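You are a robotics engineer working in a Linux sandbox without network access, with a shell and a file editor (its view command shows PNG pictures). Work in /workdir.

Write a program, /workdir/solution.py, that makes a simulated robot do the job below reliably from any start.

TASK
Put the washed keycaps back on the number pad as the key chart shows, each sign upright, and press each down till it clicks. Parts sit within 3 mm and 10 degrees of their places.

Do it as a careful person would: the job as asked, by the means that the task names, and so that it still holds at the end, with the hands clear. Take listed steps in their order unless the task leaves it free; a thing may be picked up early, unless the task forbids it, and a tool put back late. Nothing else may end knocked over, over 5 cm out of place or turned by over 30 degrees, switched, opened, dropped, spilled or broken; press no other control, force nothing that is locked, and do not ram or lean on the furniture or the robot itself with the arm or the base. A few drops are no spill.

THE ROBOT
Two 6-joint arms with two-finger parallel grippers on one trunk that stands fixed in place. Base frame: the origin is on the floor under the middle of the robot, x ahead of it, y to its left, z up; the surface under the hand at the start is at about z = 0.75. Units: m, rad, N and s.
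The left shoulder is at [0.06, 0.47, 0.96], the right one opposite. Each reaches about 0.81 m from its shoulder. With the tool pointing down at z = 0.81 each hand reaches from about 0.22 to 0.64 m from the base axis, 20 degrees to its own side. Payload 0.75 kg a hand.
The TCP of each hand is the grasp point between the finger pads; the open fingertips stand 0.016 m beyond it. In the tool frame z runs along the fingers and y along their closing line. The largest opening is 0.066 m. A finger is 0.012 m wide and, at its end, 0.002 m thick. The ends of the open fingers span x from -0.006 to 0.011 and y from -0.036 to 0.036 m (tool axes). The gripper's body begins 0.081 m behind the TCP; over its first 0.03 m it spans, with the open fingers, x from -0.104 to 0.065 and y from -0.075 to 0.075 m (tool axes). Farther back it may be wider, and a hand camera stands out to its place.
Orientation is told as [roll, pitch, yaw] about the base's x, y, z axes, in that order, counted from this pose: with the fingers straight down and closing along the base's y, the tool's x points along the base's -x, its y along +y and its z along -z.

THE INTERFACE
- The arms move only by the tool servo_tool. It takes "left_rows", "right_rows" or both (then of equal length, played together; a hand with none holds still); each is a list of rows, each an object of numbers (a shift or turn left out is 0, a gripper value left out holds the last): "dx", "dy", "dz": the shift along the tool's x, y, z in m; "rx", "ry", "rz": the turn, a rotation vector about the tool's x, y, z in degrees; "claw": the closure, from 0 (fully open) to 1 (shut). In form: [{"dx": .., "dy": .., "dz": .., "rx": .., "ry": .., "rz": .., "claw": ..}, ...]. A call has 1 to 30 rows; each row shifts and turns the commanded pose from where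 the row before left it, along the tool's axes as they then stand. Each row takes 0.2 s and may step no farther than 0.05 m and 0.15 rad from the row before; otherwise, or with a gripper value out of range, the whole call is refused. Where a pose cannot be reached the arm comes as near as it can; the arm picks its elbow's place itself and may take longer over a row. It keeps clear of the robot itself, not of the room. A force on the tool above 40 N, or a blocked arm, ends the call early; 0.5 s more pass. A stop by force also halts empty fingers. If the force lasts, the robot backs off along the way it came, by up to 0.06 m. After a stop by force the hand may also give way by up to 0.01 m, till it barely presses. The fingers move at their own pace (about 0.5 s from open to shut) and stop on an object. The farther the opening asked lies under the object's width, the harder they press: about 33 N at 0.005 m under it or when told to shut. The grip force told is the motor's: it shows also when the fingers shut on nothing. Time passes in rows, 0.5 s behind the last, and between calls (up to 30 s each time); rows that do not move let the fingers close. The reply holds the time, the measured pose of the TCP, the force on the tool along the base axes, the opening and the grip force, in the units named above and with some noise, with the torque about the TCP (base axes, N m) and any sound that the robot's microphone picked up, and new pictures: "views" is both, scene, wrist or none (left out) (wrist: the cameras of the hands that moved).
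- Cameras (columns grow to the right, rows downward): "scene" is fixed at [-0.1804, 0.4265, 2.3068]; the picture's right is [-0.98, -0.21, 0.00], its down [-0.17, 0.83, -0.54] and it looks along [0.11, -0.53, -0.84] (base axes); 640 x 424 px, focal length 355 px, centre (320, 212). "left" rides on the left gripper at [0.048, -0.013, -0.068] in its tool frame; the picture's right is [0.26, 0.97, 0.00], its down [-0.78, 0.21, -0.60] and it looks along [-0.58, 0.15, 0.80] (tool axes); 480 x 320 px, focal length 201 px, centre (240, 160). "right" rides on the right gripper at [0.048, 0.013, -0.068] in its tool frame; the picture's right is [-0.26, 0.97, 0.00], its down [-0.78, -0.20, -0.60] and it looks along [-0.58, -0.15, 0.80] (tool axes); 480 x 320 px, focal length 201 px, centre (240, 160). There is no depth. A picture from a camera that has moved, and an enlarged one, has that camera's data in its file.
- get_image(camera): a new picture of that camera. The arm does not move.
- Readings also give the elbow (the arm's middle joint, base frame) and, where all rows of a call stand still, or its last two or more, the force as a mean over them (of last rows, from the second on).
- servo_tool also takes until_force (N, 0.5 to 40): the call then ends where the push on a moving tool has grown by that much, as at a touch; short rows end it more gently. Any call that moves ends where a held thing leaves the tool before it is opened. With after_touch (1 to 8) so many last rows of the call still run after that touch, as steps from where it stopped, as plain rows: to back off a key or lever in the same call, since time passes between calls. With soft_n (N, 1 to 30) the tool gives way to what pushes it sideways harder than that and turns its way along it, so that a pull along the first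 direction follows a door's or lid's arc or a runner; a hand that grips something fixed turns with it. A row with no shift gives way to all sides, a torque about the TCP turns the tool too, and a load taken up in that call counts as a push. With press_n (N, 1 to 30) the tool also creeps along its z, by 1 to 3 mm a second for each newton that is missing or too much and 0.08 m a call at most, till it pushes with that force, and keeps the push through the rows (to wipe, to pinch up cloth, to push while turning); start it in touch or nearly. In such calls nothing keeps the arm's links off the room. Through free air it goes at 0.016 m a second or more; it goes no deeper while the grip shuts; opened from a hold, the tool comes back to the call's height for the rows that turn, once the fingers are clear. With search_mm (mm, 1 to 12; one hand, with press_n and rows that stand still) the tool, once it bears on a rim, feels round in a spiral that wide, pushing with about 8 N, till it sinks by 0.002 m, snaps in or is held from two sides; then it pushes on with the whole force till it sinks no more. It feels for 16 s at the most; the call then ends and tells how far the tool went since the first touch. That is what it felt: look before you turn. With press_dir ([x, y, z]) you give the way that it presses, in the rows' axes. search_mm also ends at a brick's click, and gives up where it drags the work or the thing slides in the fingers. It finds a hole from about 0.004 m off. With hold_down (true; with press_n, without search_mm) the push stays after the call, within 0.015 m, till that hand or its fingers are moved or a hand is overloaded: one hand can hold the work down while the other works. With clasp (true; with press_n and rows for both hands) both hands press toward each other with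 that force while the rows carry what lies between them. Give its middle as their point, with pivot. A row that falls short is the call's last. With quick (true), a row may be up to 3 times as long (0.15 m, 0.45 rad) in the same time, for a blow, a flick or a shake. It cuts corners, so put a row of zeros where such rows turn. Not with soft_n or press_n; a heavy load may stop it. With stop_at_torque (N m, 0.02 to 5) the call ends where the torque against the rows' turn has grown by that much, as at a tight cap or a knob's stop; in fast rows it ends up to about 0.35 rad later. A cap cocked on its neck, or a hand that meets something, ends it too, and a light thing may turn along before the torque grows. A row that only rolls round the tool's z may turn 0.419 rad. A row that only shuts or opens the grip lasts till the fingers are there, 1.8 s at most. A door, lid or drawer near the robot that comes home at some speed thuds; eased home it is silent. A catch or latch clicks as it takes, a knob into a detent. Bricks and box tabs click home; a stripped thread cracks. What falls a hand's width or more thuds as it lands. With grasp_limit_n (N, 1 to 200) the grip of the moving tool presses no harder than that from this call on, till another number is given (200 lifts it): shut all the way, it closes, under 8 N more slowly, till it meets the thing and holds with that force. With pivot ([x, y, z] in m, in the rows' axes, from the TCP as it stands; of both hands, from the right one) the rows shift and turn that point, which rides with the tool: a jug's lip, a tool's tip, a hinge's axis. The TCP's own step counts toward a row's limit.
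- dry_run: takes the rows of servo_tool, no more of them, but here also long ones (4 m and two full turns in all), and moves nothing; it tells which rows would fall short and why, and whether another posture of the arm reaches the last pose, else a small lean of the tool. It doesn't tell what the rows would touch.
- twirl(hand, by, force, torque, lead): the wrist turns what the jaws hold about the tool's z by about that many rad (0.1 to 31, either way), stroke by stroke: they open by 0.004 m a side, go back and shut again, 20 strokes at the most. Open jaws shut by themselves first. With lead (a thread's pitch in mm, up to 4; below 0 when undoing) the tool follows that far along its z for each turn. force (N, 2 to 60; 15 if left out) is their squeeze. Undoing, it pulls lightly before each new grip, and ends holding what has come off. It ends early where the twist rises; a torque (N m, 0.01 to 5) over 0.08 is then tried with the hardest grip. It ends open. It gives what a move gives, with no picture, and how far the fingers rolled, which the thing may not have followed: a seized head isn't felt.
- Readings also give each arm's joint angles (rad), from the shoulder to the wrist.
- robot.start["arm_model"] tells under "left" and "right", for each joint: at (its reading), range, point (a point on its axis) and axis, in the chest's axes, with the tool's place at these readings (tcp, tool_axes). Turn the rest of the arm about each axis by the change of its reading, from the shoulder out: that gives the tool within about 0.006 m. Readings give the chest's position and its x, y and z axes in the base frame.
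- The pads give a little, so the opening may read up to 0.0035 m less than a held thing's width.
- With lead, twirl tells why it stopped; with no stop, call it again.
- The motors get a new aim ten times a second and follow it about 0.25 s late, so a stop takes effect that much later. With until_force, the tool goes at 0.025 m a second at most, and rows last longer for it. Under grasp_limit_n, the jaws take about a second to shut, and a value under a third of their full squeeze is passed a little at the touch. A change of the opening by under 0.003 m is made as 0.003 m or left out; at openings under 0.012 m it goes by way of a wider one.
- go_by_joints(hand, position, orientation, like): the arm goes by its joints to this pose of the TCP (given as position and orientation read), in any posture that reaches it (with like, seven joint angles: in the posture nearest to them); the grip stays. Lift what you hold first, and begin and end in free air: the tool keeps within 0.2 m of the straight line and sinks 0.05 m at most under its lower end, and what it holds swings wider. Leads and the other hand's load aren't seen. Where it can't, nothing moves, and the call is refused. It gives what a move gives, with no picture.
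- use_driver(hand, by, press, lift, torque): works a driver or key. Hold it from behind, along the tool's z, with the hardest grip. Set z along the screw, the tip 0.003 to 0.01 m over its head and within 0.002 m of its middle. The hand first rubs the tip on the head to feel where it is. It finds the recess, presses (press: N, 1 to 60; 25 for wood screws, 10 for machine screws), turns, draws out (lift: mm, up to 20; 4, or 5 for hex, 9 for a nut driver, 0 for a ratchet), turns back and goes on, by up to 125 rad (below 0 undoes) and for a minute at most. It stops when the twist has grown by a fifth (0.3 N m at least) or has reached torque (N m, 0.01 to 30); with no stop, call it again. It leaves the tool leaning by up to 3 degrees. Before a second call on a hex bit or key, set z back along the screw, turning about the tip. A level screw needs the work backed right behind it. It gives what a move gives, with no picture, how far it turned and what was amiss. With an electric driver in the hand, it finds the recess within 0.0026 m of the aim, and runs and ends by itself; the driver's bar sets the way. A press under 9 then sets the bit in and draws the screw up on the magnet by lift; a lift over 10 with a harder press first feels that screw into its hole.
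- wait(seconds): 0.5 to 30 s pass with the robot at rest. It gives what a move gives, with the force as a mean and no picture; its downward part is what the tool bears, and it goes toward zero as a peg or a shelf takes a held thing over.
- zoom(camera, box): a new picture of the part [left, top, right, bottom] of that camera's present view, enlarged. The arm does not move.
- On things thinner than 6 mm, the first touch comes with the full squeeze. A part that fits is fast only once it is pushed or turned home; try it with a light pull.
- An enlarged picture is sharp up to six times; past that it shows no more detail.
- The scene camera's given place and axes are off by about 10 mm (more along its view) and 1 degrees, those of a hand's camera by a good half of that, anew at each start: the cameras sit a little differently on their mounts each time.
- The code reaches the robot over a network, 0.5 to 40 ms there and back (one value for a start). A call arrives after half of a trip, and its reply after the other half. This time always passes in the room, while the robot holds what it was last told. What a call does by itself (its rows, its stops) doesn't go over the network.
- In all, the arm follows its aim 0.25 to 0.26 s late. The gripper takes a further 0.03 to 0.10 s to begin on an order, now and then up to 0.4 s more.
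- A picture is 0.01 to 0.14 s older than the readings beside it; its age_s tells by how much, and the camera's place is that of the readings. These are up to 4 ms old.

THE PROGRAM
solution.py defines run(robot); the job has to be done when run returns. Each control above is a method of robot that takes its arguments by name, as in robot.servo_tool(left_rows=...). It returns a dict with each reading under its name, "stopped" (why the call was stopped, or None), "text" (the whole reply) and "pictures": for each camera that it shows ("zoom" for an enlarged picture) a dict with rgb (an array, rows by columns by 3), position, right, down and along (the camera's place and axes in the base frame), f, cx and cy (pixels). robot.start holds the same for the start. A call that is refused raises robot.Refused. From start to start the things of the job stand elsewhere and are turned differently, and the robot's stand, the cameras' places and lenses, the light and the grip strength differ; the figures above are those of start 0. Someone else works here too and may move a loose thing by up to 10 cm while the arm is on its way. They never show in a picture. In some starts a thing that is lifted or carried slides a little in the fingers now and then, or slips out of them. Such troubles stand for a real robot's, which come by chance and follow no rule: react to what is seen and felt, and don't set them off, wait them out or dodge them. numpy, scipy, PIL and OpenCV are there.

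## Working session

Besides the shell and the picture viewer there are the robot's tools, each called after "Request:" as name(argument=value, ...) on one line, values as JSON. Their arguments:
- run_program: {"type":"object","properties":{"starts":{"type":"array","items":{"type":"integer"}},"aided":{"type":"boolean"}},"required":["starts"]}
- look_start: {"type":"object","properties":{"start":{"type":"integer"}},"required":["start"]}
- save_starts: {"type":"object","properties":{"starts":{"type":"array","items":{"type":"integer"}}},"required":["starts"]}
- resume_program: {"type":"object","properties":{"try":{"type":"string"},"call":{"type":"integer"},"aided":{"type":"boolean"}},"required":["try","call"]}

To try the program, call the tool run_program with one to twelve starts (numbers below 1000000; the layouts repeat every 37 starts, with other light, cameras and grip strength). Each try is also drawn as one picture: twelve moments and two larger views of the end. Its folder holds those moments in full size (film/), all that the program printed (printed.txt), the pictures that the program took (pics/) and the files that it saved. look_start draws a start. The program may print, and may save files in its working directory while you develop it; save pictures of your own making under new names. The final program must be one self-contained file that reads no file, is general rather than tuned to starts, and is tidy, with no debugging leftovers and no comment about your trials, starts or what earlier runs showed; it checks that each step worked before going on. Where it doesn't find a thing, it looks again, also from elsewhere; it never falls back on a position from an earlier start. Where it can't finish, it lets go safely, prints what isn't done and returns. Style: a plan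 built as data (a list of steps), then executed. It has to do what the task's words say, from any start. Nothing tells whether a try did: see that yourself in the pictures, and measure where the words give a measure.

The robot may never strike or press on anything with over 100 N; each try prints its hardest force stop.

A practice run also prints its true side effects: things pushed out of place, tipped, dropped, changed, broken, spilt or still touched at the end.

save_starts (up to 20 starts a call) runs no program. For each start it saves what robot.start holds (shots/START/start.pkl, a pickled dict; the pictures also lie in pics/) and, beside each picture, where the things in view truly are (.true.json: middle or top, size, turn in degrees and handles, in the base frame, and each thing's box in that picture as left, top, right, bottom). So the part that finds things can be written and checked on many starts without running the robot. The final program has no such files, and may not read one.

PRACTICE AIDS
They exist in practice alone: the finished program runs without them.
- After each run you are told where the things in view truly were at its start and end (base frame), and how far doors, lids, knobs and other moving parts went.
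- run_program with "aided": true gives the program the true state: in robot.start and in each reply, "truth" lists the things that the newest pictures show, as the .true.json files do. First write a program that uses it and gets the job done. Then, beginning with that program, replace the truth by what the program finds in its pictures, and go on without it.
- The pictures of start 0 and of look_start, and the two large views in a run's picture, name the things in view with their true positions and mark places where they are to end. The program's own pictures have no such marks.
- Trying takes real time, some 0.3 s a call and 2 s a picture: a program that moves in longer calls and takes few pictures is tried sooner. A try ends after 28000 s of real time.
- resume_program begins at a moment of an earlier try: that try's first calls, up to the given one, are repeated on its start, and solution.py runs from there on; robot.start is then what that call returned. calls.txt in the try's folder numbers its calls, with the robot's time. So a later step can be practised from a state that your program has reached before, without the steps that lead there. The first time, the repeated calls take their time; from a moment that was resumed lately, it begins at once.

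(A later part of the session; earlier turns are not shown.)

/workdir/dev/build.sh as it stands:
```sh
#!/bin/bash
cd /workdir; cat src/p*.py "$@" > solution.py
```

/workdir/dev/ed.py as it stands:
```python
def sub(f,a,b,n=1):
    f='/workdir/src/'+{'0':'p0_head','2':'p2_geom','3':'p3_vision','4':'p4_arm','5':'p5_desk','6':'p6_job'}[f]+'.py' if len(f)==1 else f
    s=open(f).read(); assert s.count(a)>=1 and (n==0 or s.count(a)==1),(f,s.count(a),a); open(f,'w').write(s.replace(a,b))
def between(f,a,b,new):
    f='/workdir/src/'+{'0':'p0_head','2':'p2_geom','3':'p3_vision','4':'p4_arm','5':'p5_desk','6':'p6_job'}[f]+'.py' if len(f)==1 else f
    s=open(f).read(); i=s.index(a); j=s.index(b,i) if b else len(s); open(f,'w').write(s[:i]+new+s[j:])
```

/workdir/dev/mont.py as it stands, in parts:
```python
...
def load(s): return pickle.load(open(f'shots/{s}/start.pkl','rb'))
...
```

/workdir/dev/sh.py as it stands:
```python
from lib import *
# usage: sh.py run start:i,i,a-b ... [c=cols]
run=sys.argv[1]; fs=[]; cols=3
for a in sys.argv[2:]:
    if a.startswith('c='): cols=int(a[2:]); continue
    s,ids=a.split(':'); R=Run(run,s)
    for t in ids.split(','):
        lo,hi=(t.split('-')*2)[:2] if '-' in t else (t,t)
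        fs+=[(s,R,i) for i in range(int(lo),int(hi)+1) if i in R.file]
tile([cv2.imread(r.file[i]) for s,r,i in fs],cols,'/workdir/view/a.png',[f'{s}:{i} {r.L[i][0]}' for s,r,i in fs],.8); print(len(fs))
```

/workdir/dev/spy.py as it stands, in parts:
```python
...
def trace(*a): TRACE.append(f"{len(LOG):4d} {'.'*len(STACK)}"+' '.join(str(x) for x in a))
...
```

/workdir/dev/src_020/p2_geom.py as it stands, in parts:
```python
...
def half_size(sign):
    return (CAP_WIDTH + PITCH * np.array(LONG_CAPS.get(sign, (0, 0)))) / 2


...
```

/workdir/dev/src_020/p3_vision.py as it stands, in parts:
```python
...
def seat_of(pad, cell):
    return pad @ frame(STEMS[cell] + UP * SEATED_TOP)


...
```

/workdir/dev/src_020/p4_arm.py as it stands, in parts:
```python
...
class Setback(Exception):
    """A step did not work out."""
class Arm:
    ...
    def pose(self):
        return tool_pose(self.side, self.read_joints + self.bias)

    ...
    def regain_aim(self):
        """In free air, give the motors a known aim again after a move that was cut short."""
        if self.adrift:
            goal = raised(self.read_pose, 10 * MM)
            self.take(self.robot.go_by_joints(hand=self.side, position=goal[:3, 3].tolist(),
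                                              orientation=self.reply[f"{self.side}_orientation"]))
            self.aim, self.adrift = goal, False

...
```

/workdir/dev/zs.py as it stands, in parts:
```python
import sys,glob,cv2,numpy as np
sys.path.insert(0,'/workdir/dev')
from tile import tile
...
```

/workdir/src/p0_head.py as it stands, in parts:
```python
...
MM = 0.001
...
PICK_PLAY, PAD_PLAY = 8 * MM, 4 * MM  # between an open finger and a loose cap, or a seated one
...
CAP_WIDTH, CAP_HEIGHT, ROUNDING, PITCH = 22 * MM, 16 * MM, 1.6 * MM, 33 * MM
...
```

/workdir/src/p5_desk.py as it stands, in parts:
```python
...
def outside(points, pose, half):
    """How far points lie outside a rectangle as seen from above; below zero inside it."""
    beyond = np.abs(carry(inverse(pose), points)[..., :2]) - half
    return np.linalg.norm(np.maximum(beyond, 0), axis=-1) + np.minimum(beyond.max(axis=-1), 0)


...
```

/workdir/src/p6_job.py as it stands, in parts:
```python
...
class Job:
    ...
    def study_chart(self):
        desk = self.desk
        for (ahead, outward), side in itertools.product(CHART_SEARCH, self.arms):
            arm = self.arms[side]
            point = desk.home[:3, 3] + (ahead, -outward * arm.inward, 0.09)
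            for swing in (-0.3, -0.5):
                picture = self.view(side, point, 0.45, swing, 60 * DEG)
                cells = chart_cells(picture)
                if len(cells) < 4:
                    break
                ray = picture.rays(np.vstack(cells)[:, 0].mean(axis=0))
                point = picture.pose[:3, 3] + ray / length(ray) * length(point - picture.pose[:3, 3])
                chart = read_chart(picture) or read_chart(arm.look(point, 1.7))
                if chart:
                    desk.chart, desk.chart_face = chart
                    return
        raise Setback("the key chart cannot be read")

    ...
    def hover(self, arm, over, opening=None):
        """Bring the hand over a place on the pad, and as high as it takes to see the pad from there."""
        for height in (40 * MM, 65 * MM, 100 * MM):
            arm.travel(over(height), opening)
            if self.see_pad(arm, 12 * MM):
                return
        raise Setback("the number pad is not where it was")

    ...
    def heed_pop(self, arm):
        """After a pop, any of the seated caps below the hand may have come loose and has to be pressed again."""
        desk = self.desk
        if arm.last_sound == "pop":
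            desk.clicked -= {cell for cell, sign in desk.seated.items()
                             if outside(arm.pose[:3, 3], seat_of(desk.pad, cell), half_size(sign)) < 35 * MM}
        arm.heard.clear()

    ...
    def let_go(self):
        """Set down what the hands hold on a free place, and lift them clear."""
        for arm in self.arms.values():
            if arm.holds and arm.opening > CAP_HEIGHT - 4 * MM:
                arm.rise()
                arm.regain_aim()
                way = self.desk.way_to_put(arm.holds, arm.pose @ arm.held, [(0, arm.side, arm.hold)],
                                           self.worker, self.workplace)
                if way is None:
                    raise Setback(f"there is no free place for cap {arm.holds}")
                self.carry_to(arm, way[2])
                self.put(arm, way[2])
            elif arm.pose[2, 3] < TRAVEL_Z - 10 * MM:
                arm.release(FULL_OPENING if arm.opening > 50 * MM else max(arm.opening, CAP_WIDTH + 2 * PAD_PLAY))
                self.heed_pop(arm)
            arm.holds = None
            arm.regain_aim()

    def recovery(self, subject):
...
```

Request:
run_program(starts=[33,1023,2034,3016,4026,5017])

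```text
start 33: the program ran to its end; ended at 1204 s after 920 calls; force stops 0; side effects: none; picture: runs/022_start33/film.png
truly, at the start (base frame, m): number pad middle [0.495, -0.01, 0.768], turned -90.0 degrees; keycap middle [0.372, 0.228, 0.764], turned -92.0 degrees; keycap middle [0.508, -0.232, 0.764], turned 171.0 degrees; keycap middle [0.32, 0.293, 0.764], turned 179.0 degrees; keycap middle [0.595, 0.291, 0.764], turned -82.0 degrees; keycap middle [0.459, 0.145, 0.764], turned -89.0 degrees; keycap middle [0.47, -0.16, 0.764], turned -85.0 degrees; keycap middle [0.375, 0.14, 0.764], turned -100.0 degrees; long keycap middle [0.556, 0.142, 0.764], turned -108.0 degrees; keycap middle [0.461, 0.316, 0.764], turned -82.0 degrees; keycap middle [0.451, 0.211, 0.764], turned 68.0 degrees; keycap middle [0.461, -0.334, 0.764], turned -99.0 degrees; keycap middle [0.331, -0.393, 0.764], turned -35.0 degrees; keycap middle [0.571, -0.315, 0.764], turned -70.0 degrees; keycap middle [0.465, -0.245, 0.764], turned -75.0 degrees; long keycap middle [0.289, -0.227, 0.764], turned 67.0 degrees
truly, at the end (base frame, m): number pad middle [0.496, -0.005, 0.768], turned -90.0 degrees; keycap middle [0.553, -0.054, 0.782], turned -90.0 degrees; keycap middle [0.521, 0.045, 0.782], turned -90.0 degrees; keycap middle [0.521, 0.012, 0.782], turned -90.0 degrees; keycap middle [0.521, -0.021, 0.782], turned -91.0 degrees; long keycap middle [0.504, -0.054, 0.782], turned -90.0 degrees; keycap middle [0.488, 0.045, 0.782], turned -90.0 degrees; keycap middle [0.488, 0.012, 0.782], turned -91.0 degrees; keycap middle [0.488, -0.021, 0.782], turned -90.0 degrees; keycap middle [0.455, 0.045, 0.782], turned -89.0 degrees; keycap middle [0.455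, 0.012, 0.782], turned -90.0 degrees; keycap middle [0.455, -0.021, 0.782], turned -90.0 degrees; long keycap middle [0.438, -0.054, 0.782], turned -91.0 degrees; long keycap middle [0.422, 0.029, 0.782], turned -91.0 degrees; keycap middle [0.422, -0.021, 0.782], turned -90.0 degrees; blue parts board middle [0.455, -0.01, 0.753], turned -90.0 degrees
truly, parts that move: spray trigger turns from 0 (shut) to 19 (open) degrees: -0 at the start, -0 to -0 on the way, -0 at the end
265 DROP 8 over 266 Setback: test drop.
506 DROP + low 507 Setback: test drop.
523 Setback: the fingers have met something on their way down.
538 Setback: cap 8 is not where it was.
550 Setback: the fingers have met something on their way down.
567 Setback: the fingers have met something on their way down.
584 Setback: the fingers have met something on their way down.
603 DROP 8 over 604 Setback: test drop.
618 Setback: the right arm did not get through (stopped in row 1 (right hand): the held thing left the tool; the commanded pose is now the measured one).
All caps are on their stems and pressed home.
calls 920 clock 1642

start 1023: the program ran to its end; ended at 1193 s after 930 calls; force stops 0; side effects: none; picture: runs/022_start1023/film.png
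truly, at the start (base frame, m): number pad middle [0.56, 0.097, 0.768], turned 73.0 degrees; keycap middle [0.422, 0.328, 0.764], turned -92.0 degrees; keycap middle [0.582, -0.131, 0.764], turned 38.0 degrees; keycap middle [0.364, 0.381, 0.764], turned -91.0 degrees; keycap middle [0.639, 0.405, 0.764], turned -71.0 degrees; keycap middle [0.509, 0.245, 0.764], turned -89.0 degrees; keycap middle [0.549, -0.066, 0.764], turned 127.0 degrees; keycap middle [0.425, 0.24, 0.764], turned -100.0 degrees; long keycap middle [0.606, 0.242, 0.764], turned -108.0 degrees; keycap middle [0.506, 0.422, 0.764], turned 51.0 degrees; keycap middle [0.513, 0.329, 0.764], turned -110.0 degrees; keycap middle [0.511, -0.234, 0.764], turned -99.0 degrees; keycap middle [0.343, -0.198, 0.764], turned 11.0 degrees; keycap middle [0.608, -0.232, 0.764], turned -106.0 degrees; keycap middle [0.515, -0.145, 0.764], turned -75.0 degrees; long keycap middle [0.392, -0.112, 0.764], turned 52.0 degrees
truly, at the end (base frame, m): number pad middle [0.562, 0.097, 0.768], turned 72.0 degrees; keycap middle [0.492, 0.067, 0.782], turned 73.0 degrees; keycap middle [0.502, 0.099, 0.782], turned 73.0 degrees; keycap middle [0.512, 0.13, 0.782], turned 73.0 degrees; keycap middle [0.522, 0.162, 0.782], turned 72.0 degrees; keycap middle [0.523, 0.057, 0.782], turned 72.0 degrees; keycap middle [0.534, 0.089, 0.782], turned 73.0 degrees; keycap middle [0.544, 0.12, 0.782], turned 72.0 degrees; long keycap middle [0.569, 0.147, 0.782], turned 72.0 degrees; keycap middle [0.555, 0.047, 0.782], turned 72.0 degrees; keycap middle [0.565, 0.079, 0.782], turned 73.0 degrees; keycap middle [0.575, 0.11, 0.782], turned 72.0 degrees; keycap middle [0.586, 0.037, 0.782], turned 72.0 degrees; keycap middle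 [0.596, 0.069, 0.782], turned 73.0 degrees; keycap middle [0.606, 0.1, 0.782], turned 72.0 degrees; long keycap middle [0.632, 0.126, 0.782], turned 71.0 degrees
276 DROP 0 over 277 Setback: test drop.
455 DROP ENT over 456 Setback: test drop.
483 Setback: the fingers have met something on their way down.
511 Setback: the fingers have met something on their way down.
757 DROP 2 low 758 Setback: test drop.
795 Setback: cap 2 is not where it was.
802 Setback: cap 2 is not where it was.
All caps are on their stems and pressed home.
calls 930 clock 1616

start 2034: the program ran to its end; ended at 986 s after 799 calls; force stops 0; side effects: none; picture: runs/022_start2034/film.png
truly, at the start (base frame, m): number pad middle [0.537, -0.013, 0.768], turned -89.0 degrees; keycap middle [0.436, 0.254, 0.764], turned 101.0 degrees; keycap middle [0.596, -0.228, 0.764], turned 118.0 degrees; keycap middle [0.363, 0.308, 0.764], turned -94.0 degrees; keycap middle [0.625, 0.299, 0.764], turned -36.0 degrees; keycap middle [0.499, 0.142, 0.764], turned -88.0 degrees; keycap middle [0.528, -0.178, 0.764], turned -162.0 degrees; keycap middle [0.414, 0.135, 0.764], turned -99.0 degrees; long keycap middle [0.595, 0.14, 0.764], turned -106.0 degrees; keycap middle [0.497, 0.312, 0.764], turned -81.0 degrees; keycap middle [0.501, 0.225, 0.764], turned -109.0 degrees; keycap middle [0.51, -0.337, 0.764], turned -98.0 degrees; keycap middle [0.392, -0.364, 0.764], turned 180.0 degrees; keycap middle [0.607, -0.333, 0.764], turned -105.0 degrees; keycap middle [0.512, -0.249, 0.764], turned -74.0 degrees; long keycap middle [0.378, -0.237, 0.764], turned -146.0 degrees
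truly, at the end (base frame, m): number pad middle [0.541, -0.014, 0.768], turned -90.0 degrees; keycap middle [0.598, 0.035, 0.782], turned -90.0 degrees; keycap middle [0.598, 0.002, 0.782], turned -89.0 degrees; keycap middle [0.599, -0.031, 0.782], turned -90.0 degrees; keycap middle [0.599, -0.064, 0.782], turned -90.0 degrees; keycap middle [0.565, 0.035, 0.782], turned -90.0 degrees; keycap middle [0.565, 0.002, 0.782], turned -90.0 degrees; keycap middle [0.566, -0.031, 0.782], turned -90.0 degrees; long keycap middle [0.549, -0.064, 0.782], turned -90.0 degrees; keycap middle [0.532, 0.035, 0.782], turned -90.0 degrees; keycap middle [0.532, 0.002, 0.782], turned -90.0 degrees; keycap middle [0.533, -0.031, 0.782], turned -90.0 degrees; keycap middle [0.499, 0.035, 0.782], turned -90.0 degrees; keycap middle [0.499, 0.002, 0.782], turned -90.0 degrees; keycap middle [0.5, -0.031, 0.782], turned -90.0 degrees; long keycap middle [0.483, -0.064, 0.782], turned -90.0 degrees
425 DROP + over 426 Setback: test drop.
491 DROP NUM low 492 Setback: test drop.
715 DROP - over 716 Setback: test drop.
All caps are on their stems and pressed home.
calls 799 clock 1358

start 3016: the program ran to its end; ended at 1528 s after 1096 calls; force stops 1, the hardest at 49 N; side effects: none; picture: runs/022_start3016/film.png
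truly, at the start (base frame, m): number pad middle [0.545, 0.09, 0.768], turned -90.0 degrees; keycap middle [0.422, 0.328, 0.764], turned -92.0 degrees; keycap middle [0.606, -0.145, 0.764], turned -70.0 degrees; keycap middle [0.375, 0.388, 0.764], turned -145.0 degrees; keycap middle [0.601, 0.413, 0.764], turned -86.0 degrees; keycap middle [0.509, 0.245, 0.764], turned -89.0 degrees; keycap middle [0.575, -0.055, 0.764], turned -71.0 degrees; keycap middle [0.425, 0.24, 0.764], turned -100.0 degrees; long keycap middle [0.606, 0.242, 0.764], turned -108.0 degrees; keycap middle [0.511, 0.416, 0.764], turned -82.0 degrees; keycap middle [0.514, 0.328, 0.764], turned -110.0 degrees; keycap middle [0.331, -0.251, 0.763], turned 93.0 degrees; keycap middle [0.646, -0.212, 0.764], turned 65.0 degrees; keycap middle [0.515, -0.146, 0.764], turned -75.0 degrees; long keycap middle [0.338, -0.14, 0.764], turned 160.0 degrees; long keycap middle [0.604, 0.321, 0.764], turned -71.0 degrees
truly, at the end (base frame, m): number pad middle [0.548, 0.09, 0.768], turned -90.0 degrees; keycap middle [0.606, 0.139, 0.782], turned -90.0 degrees; keycap middle [0.606, 0.106, 0.782], turned -90.0 degrees; keycap middle [0.606, 0.073, 0.782], turned -90.0 degrees; keycap middle [0.606, 0.04, 0.782], turned -90.0 degrees; keycap middle [0.573, 0.14, 0.782], turned -90.0 degrees; keycap middle [0.583, 0.094, 0.784], turned 130.0 degrees; keycap middle [0.573, 0.074, 0.782], turned -90.0 degrees; long keycap middle [0.556, 0.041, 0.782], turned -90.0 degrees; keycap middle [0.54, 0.14, 0.782], turned -90.0 degrees; keycap middle [0.54, 0.107, 0.782], turned -90.0 degrees; keycap middle [0.54, 0.074, 0.782], turned -90.0 degrees; keycap middle [0.507, 0.14, 0.782], turned -90.0 degrees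; keycap middle [0.507, 0.107, 0.782], turned -90.0 degrees; keycap middle [0.507, 0.074, 0.782], turned -89.0 degrees; long keycap middle [0.49, 0.041, 0.782], turned -90.0 degrees
373 DROP DEL over 374 Setback: test drop.
470 Setback: cap 8 is not on its stem.
497 Setback: cap 5 is not on its stem.
530 Setback: cap 8 is not where it was.
541 Setback: the fingers have missed cap with its sign hidden.
556 Setback: the fingers have met something on their way down.
573 Setback: cap 8 is not where it was.
587 DROP DEL over 588 Setback: test drop.
602 Setback: cap DEL is not where it was.
703 DROP 1 low 704 Setback: test drop.
717 Setback: the left arm did not get through (stopped in row 5 (left hand): the force on the tool passed its limit at 49 N (the readings are from after the stop); the commanded pose is now the measured one).
915 Setback: cap 8 is not where it was.
950 Setback: the fingers have met something on their way down.
965 Setback: the fingers have met something on their way down.
981 Setback: the fingers have met something on their way down.
996 Setback: the fingers have met something on their way down.
1007 Setback: cap 5 is not where it was.
Not done: cap 8 is not on its stem.
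calls 1096 clock 1961

start 4026: the program ran to its end; ended at 1588 s after 1158 calls; force stops 0; side effects: none; picture: runs/022_start4026/film.png
truly, at the start (base frame, m): number pad middle [0.495, -0.11, 0.768], turned -90.0 degrees; keycap middle [0.372, 0.128, 0.764], turned -92.0 degrees; keycap middle [0.545, -0.329, 0.764], turned 13.0 degrees; keycap middle [0.377, 0.206, 0.764], turned -70.0 degrees; keycap middle [0.551, 0.213, 0.764], turned -86.0 degrees; keycap middle [0.459, 0.045, 0.764], turned -89.0 degrees; keycap middle [0.47, -0.26, 0.764], turned -85.0 degrees; keycap middle [0.375, 0.04, 0.764], turned -100.0 degrees; long keycap middle [0.556, 0.042, 0.764], turned -108.0 degrees; keycap middle [0.461, 0.216, 0.764], turned -82.0 degrees; keycap middle [0.463, 0.128, 0.764], turned -110.0 degrees; keycap middle [0.461, -0.434, 0.764], turned -99.0 degrees; keycap middle [0.279, -0.395, 0.762], turned -73.0 degrees; keycap middle [0.558, -0.432, 0.764], turned -106.0 degrees; keycap middle [0.446, -0.354, 0.764], turned 130.0 degrees; long keycap middle [0.373, -0.344, 0.764], turned -104.0 degrees
truly, at the end (base frame, m): number pad middle [0.491, -0.103, 0.768], turned -89.0 degrees; keycap middle [0.548, -0.052, 0.782], turned -89.0 degrees; keycap middle [0.549, -0.085, 0.782], turned -89.0 degrees; keycap middle [0.55, -0.118, 0.782], turned -89.0 degrees; keycap middle [0.55, -0.151, 0.782], turned -89.0 degrees; keycap middle [0.515, -0.053, 0.782], turned -88.0 degrees; keycap middle [0.516, -0.086, 0.782], turned -89.0 degrees; keycap middle [0.517, -0.119, 0.782], turned -89.0 degrees; long keycap middle [0.491, -0.142, 0.787], turned -68.0 degrees; keycap middle [0.482, -0.054, 0.782], turned -89.0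 degrees; keycap middle [0.483, -0.087, 0.782], turned -88.0 degrees; keycap middle [0.484, -0.12, 0.782], turned -89.0 degrees; keycap middle [0.449, -0.055, 0.782], turned -89.0 degrees; keycap middle [0.45, -0.088, 0.782], turned -88.0 degrees; keycap middle [0.451, -0.121, 0.782], turned -89.0 degrees; long keycap middle [0.435, -0.154, 0.782], turned -88.0 degrees
228 Setback: cap / is not where it was.
406 DROP + over 407 Setback: test drop.
421 Setback: the fingers have met something on their way down.
500 DROP x low 501 Setback: test drop.
512 Setback: cap + is not where it was.
563 DROP 0 over 564 Setback: test drop.
579 Setback: cap + is not where it was.
591 Setback: the fingers have met something on their way down.
683 Setback: cap + is not where it was.
694 Setback: cap + is not where it was.
708 Setback: the fingers have met something on their way down.
Setback: cap 0 is not in sight.
Setback: cap 0 is not in sight.
1069 Setback: the right arm did not get through (out of reach).
1105 Setback: the fingers have missed cap of two keys' length with its sign hidden.
Not done: cap + is not on its stem; cap 0 is not on its stem.
calls 1158 clock 2118

start 5017: the program ran to its end; ended at 867 s after 713 calls; force stops 0; side effects: none; picture: runs/022_start5017/film.png
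truly, at the start (base frame, m): number pad middle [0.445, 0.09, 0.768], turned -90.0 degrees; keycap middle [0.322, 0.328, 0.764], turned -92.0 degrees; keycap middle [0.506, -0.145, 0.764], turned -70.0 degrees; keycap middle [0.327, 0.406, 0.764], turned -70.0 degrees; keycap middle [0.501, 0.413, 0.764], turned -86.0 degrees; keycap middle [0.409, 0.245, 0.764], turned -89.0 degrees; keycap middle [0.441, -0.051, 0.764], turned -65.0 degrees; keycap middle [0.325, 0.24, 0.764], turned -100.0 degrees; long keycap middle [0.506, 0.242, 0.764], turned -108.0 degrees; keycap middle [0.411, 0.416, 0.764], turned -82.0 degrees; keycap middle [0.414, 0.329, 0.764], turned -110.0 degrees; keycap middle [0.446, -0.24, 0.764], turned -116.0 degrees; keycap middle [0.29, -0.219, 0.764], turned 18.0 degrees; keycap middle [0.415, -0.146, 0.764], turned -75.0 degrees; long keycap middle [0.247, -0.147, 0.764], turned 34.0 degrees; long keycap middle [0.504, 0.321, 0.764], turned -71.0 degrees
truly, at the end (base frame, m): number pad middle [0.439, 0.081, 0.768], turned -90.0 degrees; keycap middle [0.497, 0.131, 0.782], turned -90.0 degrees; keycap middle [0.497, 0.098, 0.782], turned -90.0 degrees; keycap middle [0.497, 0.065, 0.782], turned -90.0 degrees; keycap middle [0.497, 0.032, 0.782], turned -90.0 degrees; keycap middle [0.464, 0.131, 0.782], turned -90.0 degrees; keycap middle [0.464, 0.098, 0.782], turned -90.0 degrees; keycap middle [0.464, 0.065, 0.782], turned -90.0 degrees; long keycap middle [0.447, 0.032, 0.782], turned -90.0 degrees; keycap middle [0.431, 0.131, 0.782], turned -90.0 degrees; keycap middle [0.431, 0.098, 0.782], turned -90.0 degrees; keycap middle [0.431, 0.065, 0.782], turned -90.0 degrees; keycap middle [0.398, 0.131, 0.782], turned -89.0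 degrees; keycap middle [0.398, 0.098, 0.782], turned -90.0 degrees; keycap middle [0.398, 0.065, 0.782], turned -90.0 degrees; long keycap middle [0.381, 0.032, 0.782], turned -90.0 degrees
415 DROP 3 low 416 Setback: test drop.
553 DROP 6 over 554 Setback: test drop.
623 DROP 2 over 624 Setback: test drop.
All caps are on their stems and pressed home.
calls 713 clock 1121
```

```bash
cd /workdir
awk '$1>=360 && $1<=500' runs/022_start3016/trace.txt | grep -v "\.pad \|\.held " | cut -c1-110 | head -60
```

```text
 364 seat DEL
 365 .pick l DEL <0,0,8,y0,t0>
 371 ..desc [-1.6  1.4 -0.5 -0.2 -0.2 -0.1] 0.527
 373 .thread l 16
 373 ..DROP DEL over 12 13 <375,46,837,y50,t0>
 374 ..SETBACK test drop
 375 find_pad
 377 scan [380. 198. 772.] 0
 382 caps 7 missing ['DEL'] {'with i': '<437,202,778,y105,t0>'}
 382 roll with its sign hidden
 384 .caps 7 missing ['DEL'] {'with i': '<418,217,778,y-75,t0>'}
 389 ..HEARD pop None
 390 .desc [ 0.6  3.2 -3.2 -0.7  0.4  0.3] 0.439
 393 .put l <413,345,772,y-30,t0>
 398 roll with its sign hidden
 400 .caps 7 missing ['DEL'] {'with i': '<416,349,772,y-30,t0>'}
 404 .desc [-1.1  0.   2.2 -0.1 -0.2  0.1] 0.473
 407 .put l <413,345,772,y-90,t0>
 412 roll with its sign hidden
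 414 .caps 7 missing ['DEL'] {'with i': '<414,352,778,y-90,t0>'}
 417 .desc [-0.6 -1.6  2.1  0.5 -0.   0.2] 0.415
 420 .put l <414,355,772,y-90,t0>
 425 roll with its sign hidden
 427 .caps 7 missing [] {}
 427 shift 8
 428 .pick r 8 <-0,-6,6,y90,t31>
 433 ..desc [-0.5  2.   0.4 -0.2  0.1 -0. ] 0.56
 437 .put r <371,55,772,y-60,t0>
 443 seat 8
 444 .pick l 8 <0,0,8,y0,t0>
 449 ..desc [ 0.3 -0.3  0.5  0.1 -0.1 -0.3] 0.518
 451 .thread l 4
 461 .-> True load 9.6
 467 .press 4
 467 ..take_hold l 4 <0,0,8,y0,t0>
 470 ...SETBACK cap 8 is not on its stem
 470 find_pad
 472 scan [474. 225. 772.] 0
 476 caps 7 missing [] {}
 476 press 6
 476 .take_hold l 6 <0,0,8,y0,t0>
 482 ..desc [ 0.6  1.1  1.4 -0.1  0.3 -0.1] 0.44
 483 .set_straight l 6 <0,0,8,y0,t0>
 494 press 7
 494 .take_hold l 7 <0,0,8,y0,t0>
 497 ..SETBACK cap 5 is not on its stem
 497 find_pad
 499 scan [445. 230. 772.] 0
```

```bash
cd /workdir; python3 - <<'E'
import pickle
for s,lo,hi in ((3016,370,600),(4026,400,720)):
    L=pickle.load(open(f'runs/022_start{s}/log.pkl','rb'))
    print(s,[ (i,L[i][0].split('/')[-1][:4]) for i in range(lo,hi) if L[i][1]=='zoom' and ('inspect' in L[i][0] or 'take_hold' in L[i][0])])
E
```

```text
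3016 [(383, 'insp'), (399, 'insp'), (413, 'insp'), (426, 'insp'), (429, 'insp'), (445, 'insp'), (469, 'take'), (478, 'take'), (496, 'take'), (512, 'take'), (529, 'insp'), (537, 'insp'), (551, 'insp'), (572, 'insp'), (579, 'insp'), (581, 'insp')]
4026 [(400, 'insp'), (415, 'insp'), (432, 'insp'), (435, 'insp'), (452, 'insp'), (475, 'insp'), (491, 'insp'), (511, 'insp'), (517, 'insp'), (519, 'insp'), (541, 'insp'), (557, 'insp'), (578, 'insp'), (586, 'insp'), (603, 'insp'), (606, 'insp'), (623, 'insp'), (644, 'insp'), (660, 'insp'), (682, 'insp'), (691, 'insp'), (693, 'insp'), (702, 'insp')]
```

```bash
cd /workdir; python3 dev/sh.py 022 3016:383,460,469,496,529,551 4026:415,511,578,586,682,702 c=4; python3 -c "
import cv2; a=cv2.imread('view/a.png'); cv2.imwrite('view/a.png',cv2.resize(a,None,fx=.8,fy=.8,interpolation=cv2.INTER_AREA))"; awk '$1>=451 && $1<=467' runs/022_start3016/trace.txt | cut -c1-110
```

```text
12
 451 .thread l 4
 453 ..pad [-1.4 -5.3  0.5  0.2 -0.2 -0.6] [-0.   5.3 37.7 -0.2  0.4  0.5]
 454 ..held [ 0.  -0.1  0.9 -0.1  0.4 -0.4] 0.0211
 456 ..held [ 0.2  0.1 -0.3  0.   0.5 -0.1] 0.0211
 457 ..pad [-0.2 -0.3  0.1  0.3 -0.4  0. ] [-1.  -1.3 18.5 -0.5  1.   0. ]
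 459 ..pad [-0.2  0.2  0.   0.1  0.  -0.1] [-0.4 -1.6  8.6 -0.5  0.3 -0. ]
 461 ..pad [-0.1 -0.2  0.2 -0.   0.4  0.1] [-1.1  2.5  4.1  0.5 -0.6 -0.1]
 461 .-> True load 9.6
 467 .press 4
 467 ..take_hold l 4 <0,0,8,y0,t0>
```

View /workdir/view/a.png

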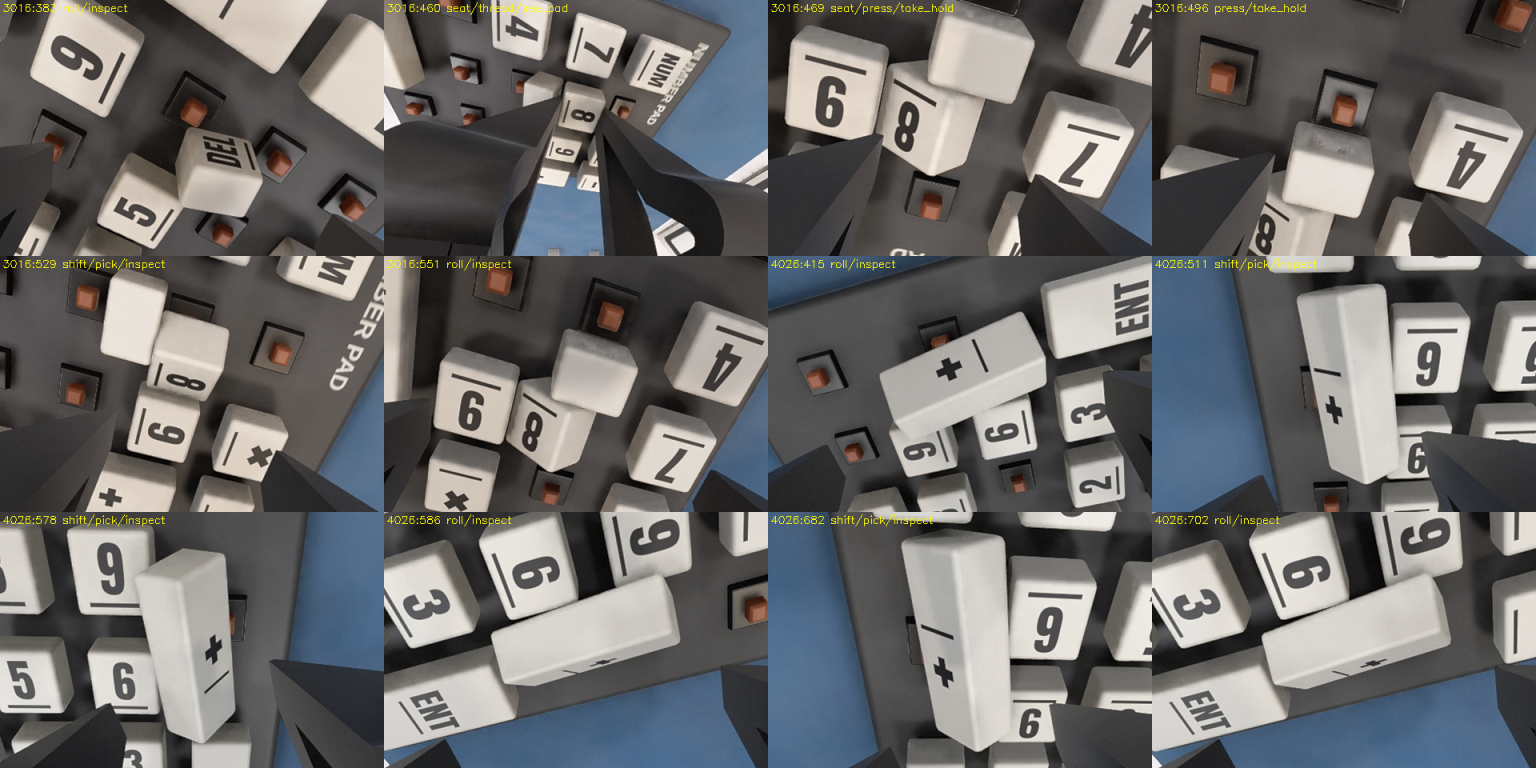

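```bash
cd /workdir; python3 - <<'E'
import pickle,numpy as np,re
for s in (33,1023,3016,4026):
    L=pickle.load(open(f'runs/022_start{s}/log.pkl','rb')); T=open(f'runs/022_start{s}/trace.txt').read().split('\n')
    for j,l in enumerate(T):
        if 'SETBACK the fingers have met' in l:
            i=int(l.split()[0])-1; side='left' if 'left_rows' in L[i][3] else 'right'
            a=max(k for k in range(i) if L[k][4] is not None); b=max(k for k in range(a) if L[k][1]=='servo_tool')
            off=L[a][4][1][2,3]-L[b][2][side+'_position'][2]
            pre=[k for k in range(i) if 'descend' not in L[k][0]][-1]
            print(s,i,L[i][0],'tip z',round((L[i][2][side+'_position'][2]+off-.016)*1e3),'came down',round((L[pre][2][side+'_position'][2]-L[i][2][side+'_position'][2])*1e3),'of 17; F',L[i][2][side+'_ft_force'],'open',L[i][2][side+'_gripper_width'],T[j-1].split(' ',2)[2][:75].strip())
E
```

```text
33 522 roll/descend tip z 794 came down 11 of 17; F [-1.5, -2.7, 13.3] open 0.0376 .caps 6 missing ['+'] {'of two': '<413,-159,791,y90,t0>'}
33 549 roll/descend tip z 793 came down 11 of 17; F [7.9, 0.5, 16.8] open 0.037 .caps 6 missing ['+'] {'of two': '<414,-158,791,y90,t0>'}
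33 566 roll/descend tip z 786 came down 6 of 17; F [-7.6, -5.3, 19.7] open 0.0293 .caps 6 missing ['+'] {'of two': '<414,-159,785,y90,t0>'}
33 583 roll/descend tip z 791 came down 10 of 17; F [-2.1, -4.2, 16.8] open 0.0369 .caps 6 missing ['+'] {'of two': '<414,-159,791,y90,t0>'}Traceback (most recent call last):
  File "<stdin>", line 10, in <module>
KeyError: 'left_position'
```

```bash
cd /workdir; python3 - <<'E'
import pickle,numpy as np,re
for s in (1023,3016,4026):
    L=pickle.load(open(f'runs/022_start{s}/log.pkl','rb')); T=open(f'runs/022_start{s}/trace.txt').read().split('\n')
    for j,l in enumerate(T):
        if 'SETBACK the fingers have met' in l:
            i=int(l.split()[0])-1; side='left' if 'left_rows' in L[i][3] else 'right'
            a=max(k for k in range(i) if L[k][4] is not None); b=max(k for k in range(a) if side+'_rows' in L[k][3])
            off=L[a][4][1][2,3]-L[b][2][side+'_position'][2]
            pre=[k for k in range(i) if 'descend' not in L[k][0] and side+'_rows' in L[k][3]][-1]
            print(s,i,L[i][0],'tip z',round((L[i][2][side+'_position'][2]+off-.016)*1e3),'down',round((L[pre][2][side+'_position'][2]-L[i][2][side+'_position'][2])*1e3),'Fz',L[i][2][side+'_ft_force'][2],'open',L[i][2][side+'_gripper_width'],T[j-1][-32:])
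E
awk '$1>=560 && $1<=1160' runs/022_start4026/trace.txt | grep "SETBACK\|DROP\|roll\|survey" | cut -c1-90 | head -40 | tr '\n' ';'; python3 dev/sh.py 022 4026:565-576 c=4 ; python3 -c "
import cv2; a=cv2.imread('view/a.png'); cv2.imwrite('view/a.png',cv2.resize(a,None,fx=.7,fy=.7,interpolation=cv2.INTER_AREA))"
```

```text
1023 482 seat/pick/descend tip z 776 down 3 Fz 22.7 open 0.0384  476 .pick l 0 <0,0,8,y0,t0>
1023 510 seat/pick/descend tip z 777 down 1 Fz 28.1 open 0.0384  504 .pick l 0 <0,0,8,y0,t0>
3016 555 roll/descend tip z 792 down 8 Fz 12.4 open 0.0391 'with i': '<460,230,791,y0,t0>'}
3016 949 shift/pick/descend tip z 791 down 3 Fz 17.4 open 0.0301  944 .pick l 8 <0,0,8,y0,t0>
3016 964 roll/descend tip z 783 down 4 Fz 28.6 open 0.0288 'with i': '<466,228,778,y0,t0>'}
3016 980 roll/descend tip z 791 down 3 Fz 24.4 open 0.0301 ith i': '<468,222,778,y-98,t0>'}
3016 995 roll/descend tip z 791 down 3 Fz 18.6 open 0.0298 with i': '<478,219,791,y90,t0>'}
4026 420 roll/descend tip z 787 down 7 Fz 24.3 open 0.0367  two': '<397,-192,791,y-90,t0>'}
4026 590 roll/descend tip z 789 down 7 Fz 31.4 open 0.0291  two': '<395,-197,785,y-90,t0>'}
4026 707 roll/descend tip z 788 down 5 Fz 28.5 open 0.0289  two': '<395,-198,785,y-90,t0>'}
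 563 ..DROP 0 over 6 7 <319,-6,838,y42,t1>; 564 ..SETBACK test drop; 579 ..SETBACK cap + is not where it was; 585 roll of two keys' length with its sign hidden; 591 ..SETBACK the fingers have met something on their way down; 602 roll of two keys' length with its sign hidden; 683 ..SETBACK cap + is not where it was; 690 roll of two keys' length with its sign hidden; 694 ..SETBACK cap + is not where it was; 701 roll of two keys' length with its sign hidden; 708 ..SETBACK the fingers have met something on their way down; 719 roll of two keys' length with its sign hidden; 721 survey; 732 roll of two keys' length with its sign hidden; 748 survey; 920 survey;1069 ..SETBACK the right arm did not get through (out of reach);1087 survey;1098 roll of two keys' length with its sign hidden;1105 .SETBACK the fingers have missed cap of two keys' length with its sign hidden;8
```

View /workdir/view/a.png

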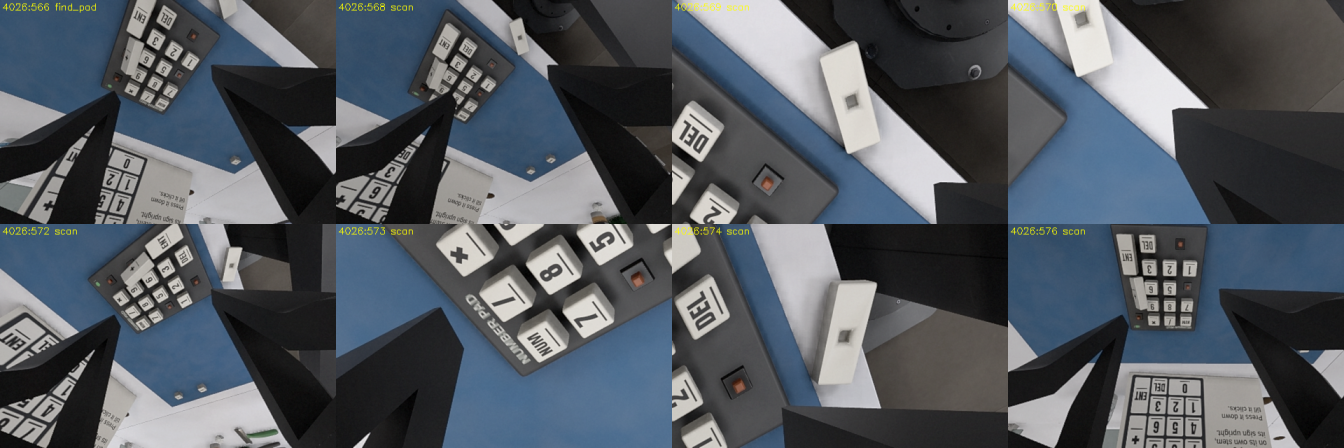

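```bash
cd /workdir; python3 - <<'E'
import sys; sys.path.insert(0,'/workdir/dev')
from ed import *
sub('6','''        desk = self.desk
        if arm.last_sound == "pop":
            desk.clicked -= {cell for cell, sign in desk.seated.items()
                             if outside(arm.pose[:3, 3], seat_of(desk.pad, cell), half_size(sign)) < 35 * MM}
        arm.heard.clear()
''','''        desk, popped = self.desk, arm.last_sound == "pop"
        arm.heard.clear()
        if popped:
            desk.clicked -= {cell for cell, sign in desk.seated.items()
                             if outside(arm.pose[:3, 3], seat_of(desk.pad, cell), half_size(sign)) < 35 * MM}
            raise Setback("a cap was heard to come loose")
''')
sub('6','''max(arm.opening, CAP_WIDTH + 2 * PAD_PLAY))
                self.heed_pop(arm)
            arm.holds = None
            arm.regain_aim()
''','''max(arm.opening, CAP_WIDTH + 2 * PAD_PLAY))
            arm.holds = None
            arm.regain_aim()
            self.heed_pop(arm)
''')
sub('6','''        if arm.last_sound == "pop":
            desk.clicked.discard(cell)
        self.hover(''','''        if arm.last_sound == "pop":
            desk.clicked.discard(cell)
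            arm.heard.clear()
        self.hover(''')
E
awk '$1>=455 && $1<=530' runs/022_start1023/trace.txt | grep -v "\.pad \|\.held " | cut -c1-100 | head -30;  python3 dev/sh.py 022 1023:458,477-479,505-507 c=4 ; python3 -c "
import cv2; a=cv2.imread('view/a.png'); cv2.imwrite('view/a.png',cv2.resize(a,None,fx=.6,fy=.6,interpolation=cv2.INTER_AREA))"
```

```text
 455 .thread l 14
 455 ..DROP ENT over 11 12 <365,38,840,y13,t0>
 456 ..SETBACK test drop
 457 find_pad
 459 scan [545. 249. 772.] 0
 463 caps 7 missing ['ENT'] {}
 463 scan [479. 212. 772.] 0.500
 468 caps 7 missing ['ENT'] {}
 468 scan [479. 212. 772.] -0.500
 474 caps 8 missing ['ENT'] {'of two': '<342,408,772,y0,t0>'}
 474 roll of two keys' length with its sign hidden
 476 .caps 7 missing ['ENT'] {}
 476 seat 0
 476 .pick l 0 <0,0,8,y0,t0>
 483 ...SETBACK the fingers have met something on their way down
 486 find_pad
 488 scan [526. 339. 772.] 0
 492 caps 7 missing ['ENT'] {}
 492 scan [480. 212. 772.] 0.500
 496 caps 7 missing ['ENT'] {}
 496 scan [480. 212. 772.] -0.500
 502 caps 8 missing ['ENT'] {'of two': '<341,406,772,y0,t0>'}
 502 roll of two keys' length with its sign hidden
 504 .caps 7 missing ['ENT'] {}
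 504 seat 0
 504 .pick l 0 <0,0,8,y0,t0>
 511 ...SETBACK the fingers have met something on their way down
 514 find_pad
 516 scan [533. 332. 772.] 0
 522 caps 7 missing ['ENT'] {}
4
```

View /workdir/view/a.png

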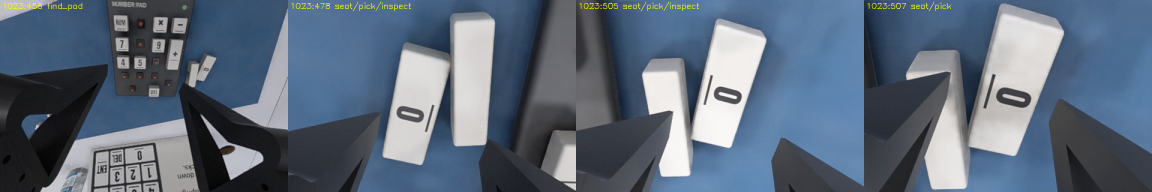

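```bash
cd /workdir; dev/build.sh; python3 dev/lint.py; cp solution.py dev/clean_023.py; dev/build.sh dev/spy.py dev/drop2.py
```

```text
1837 lines
```

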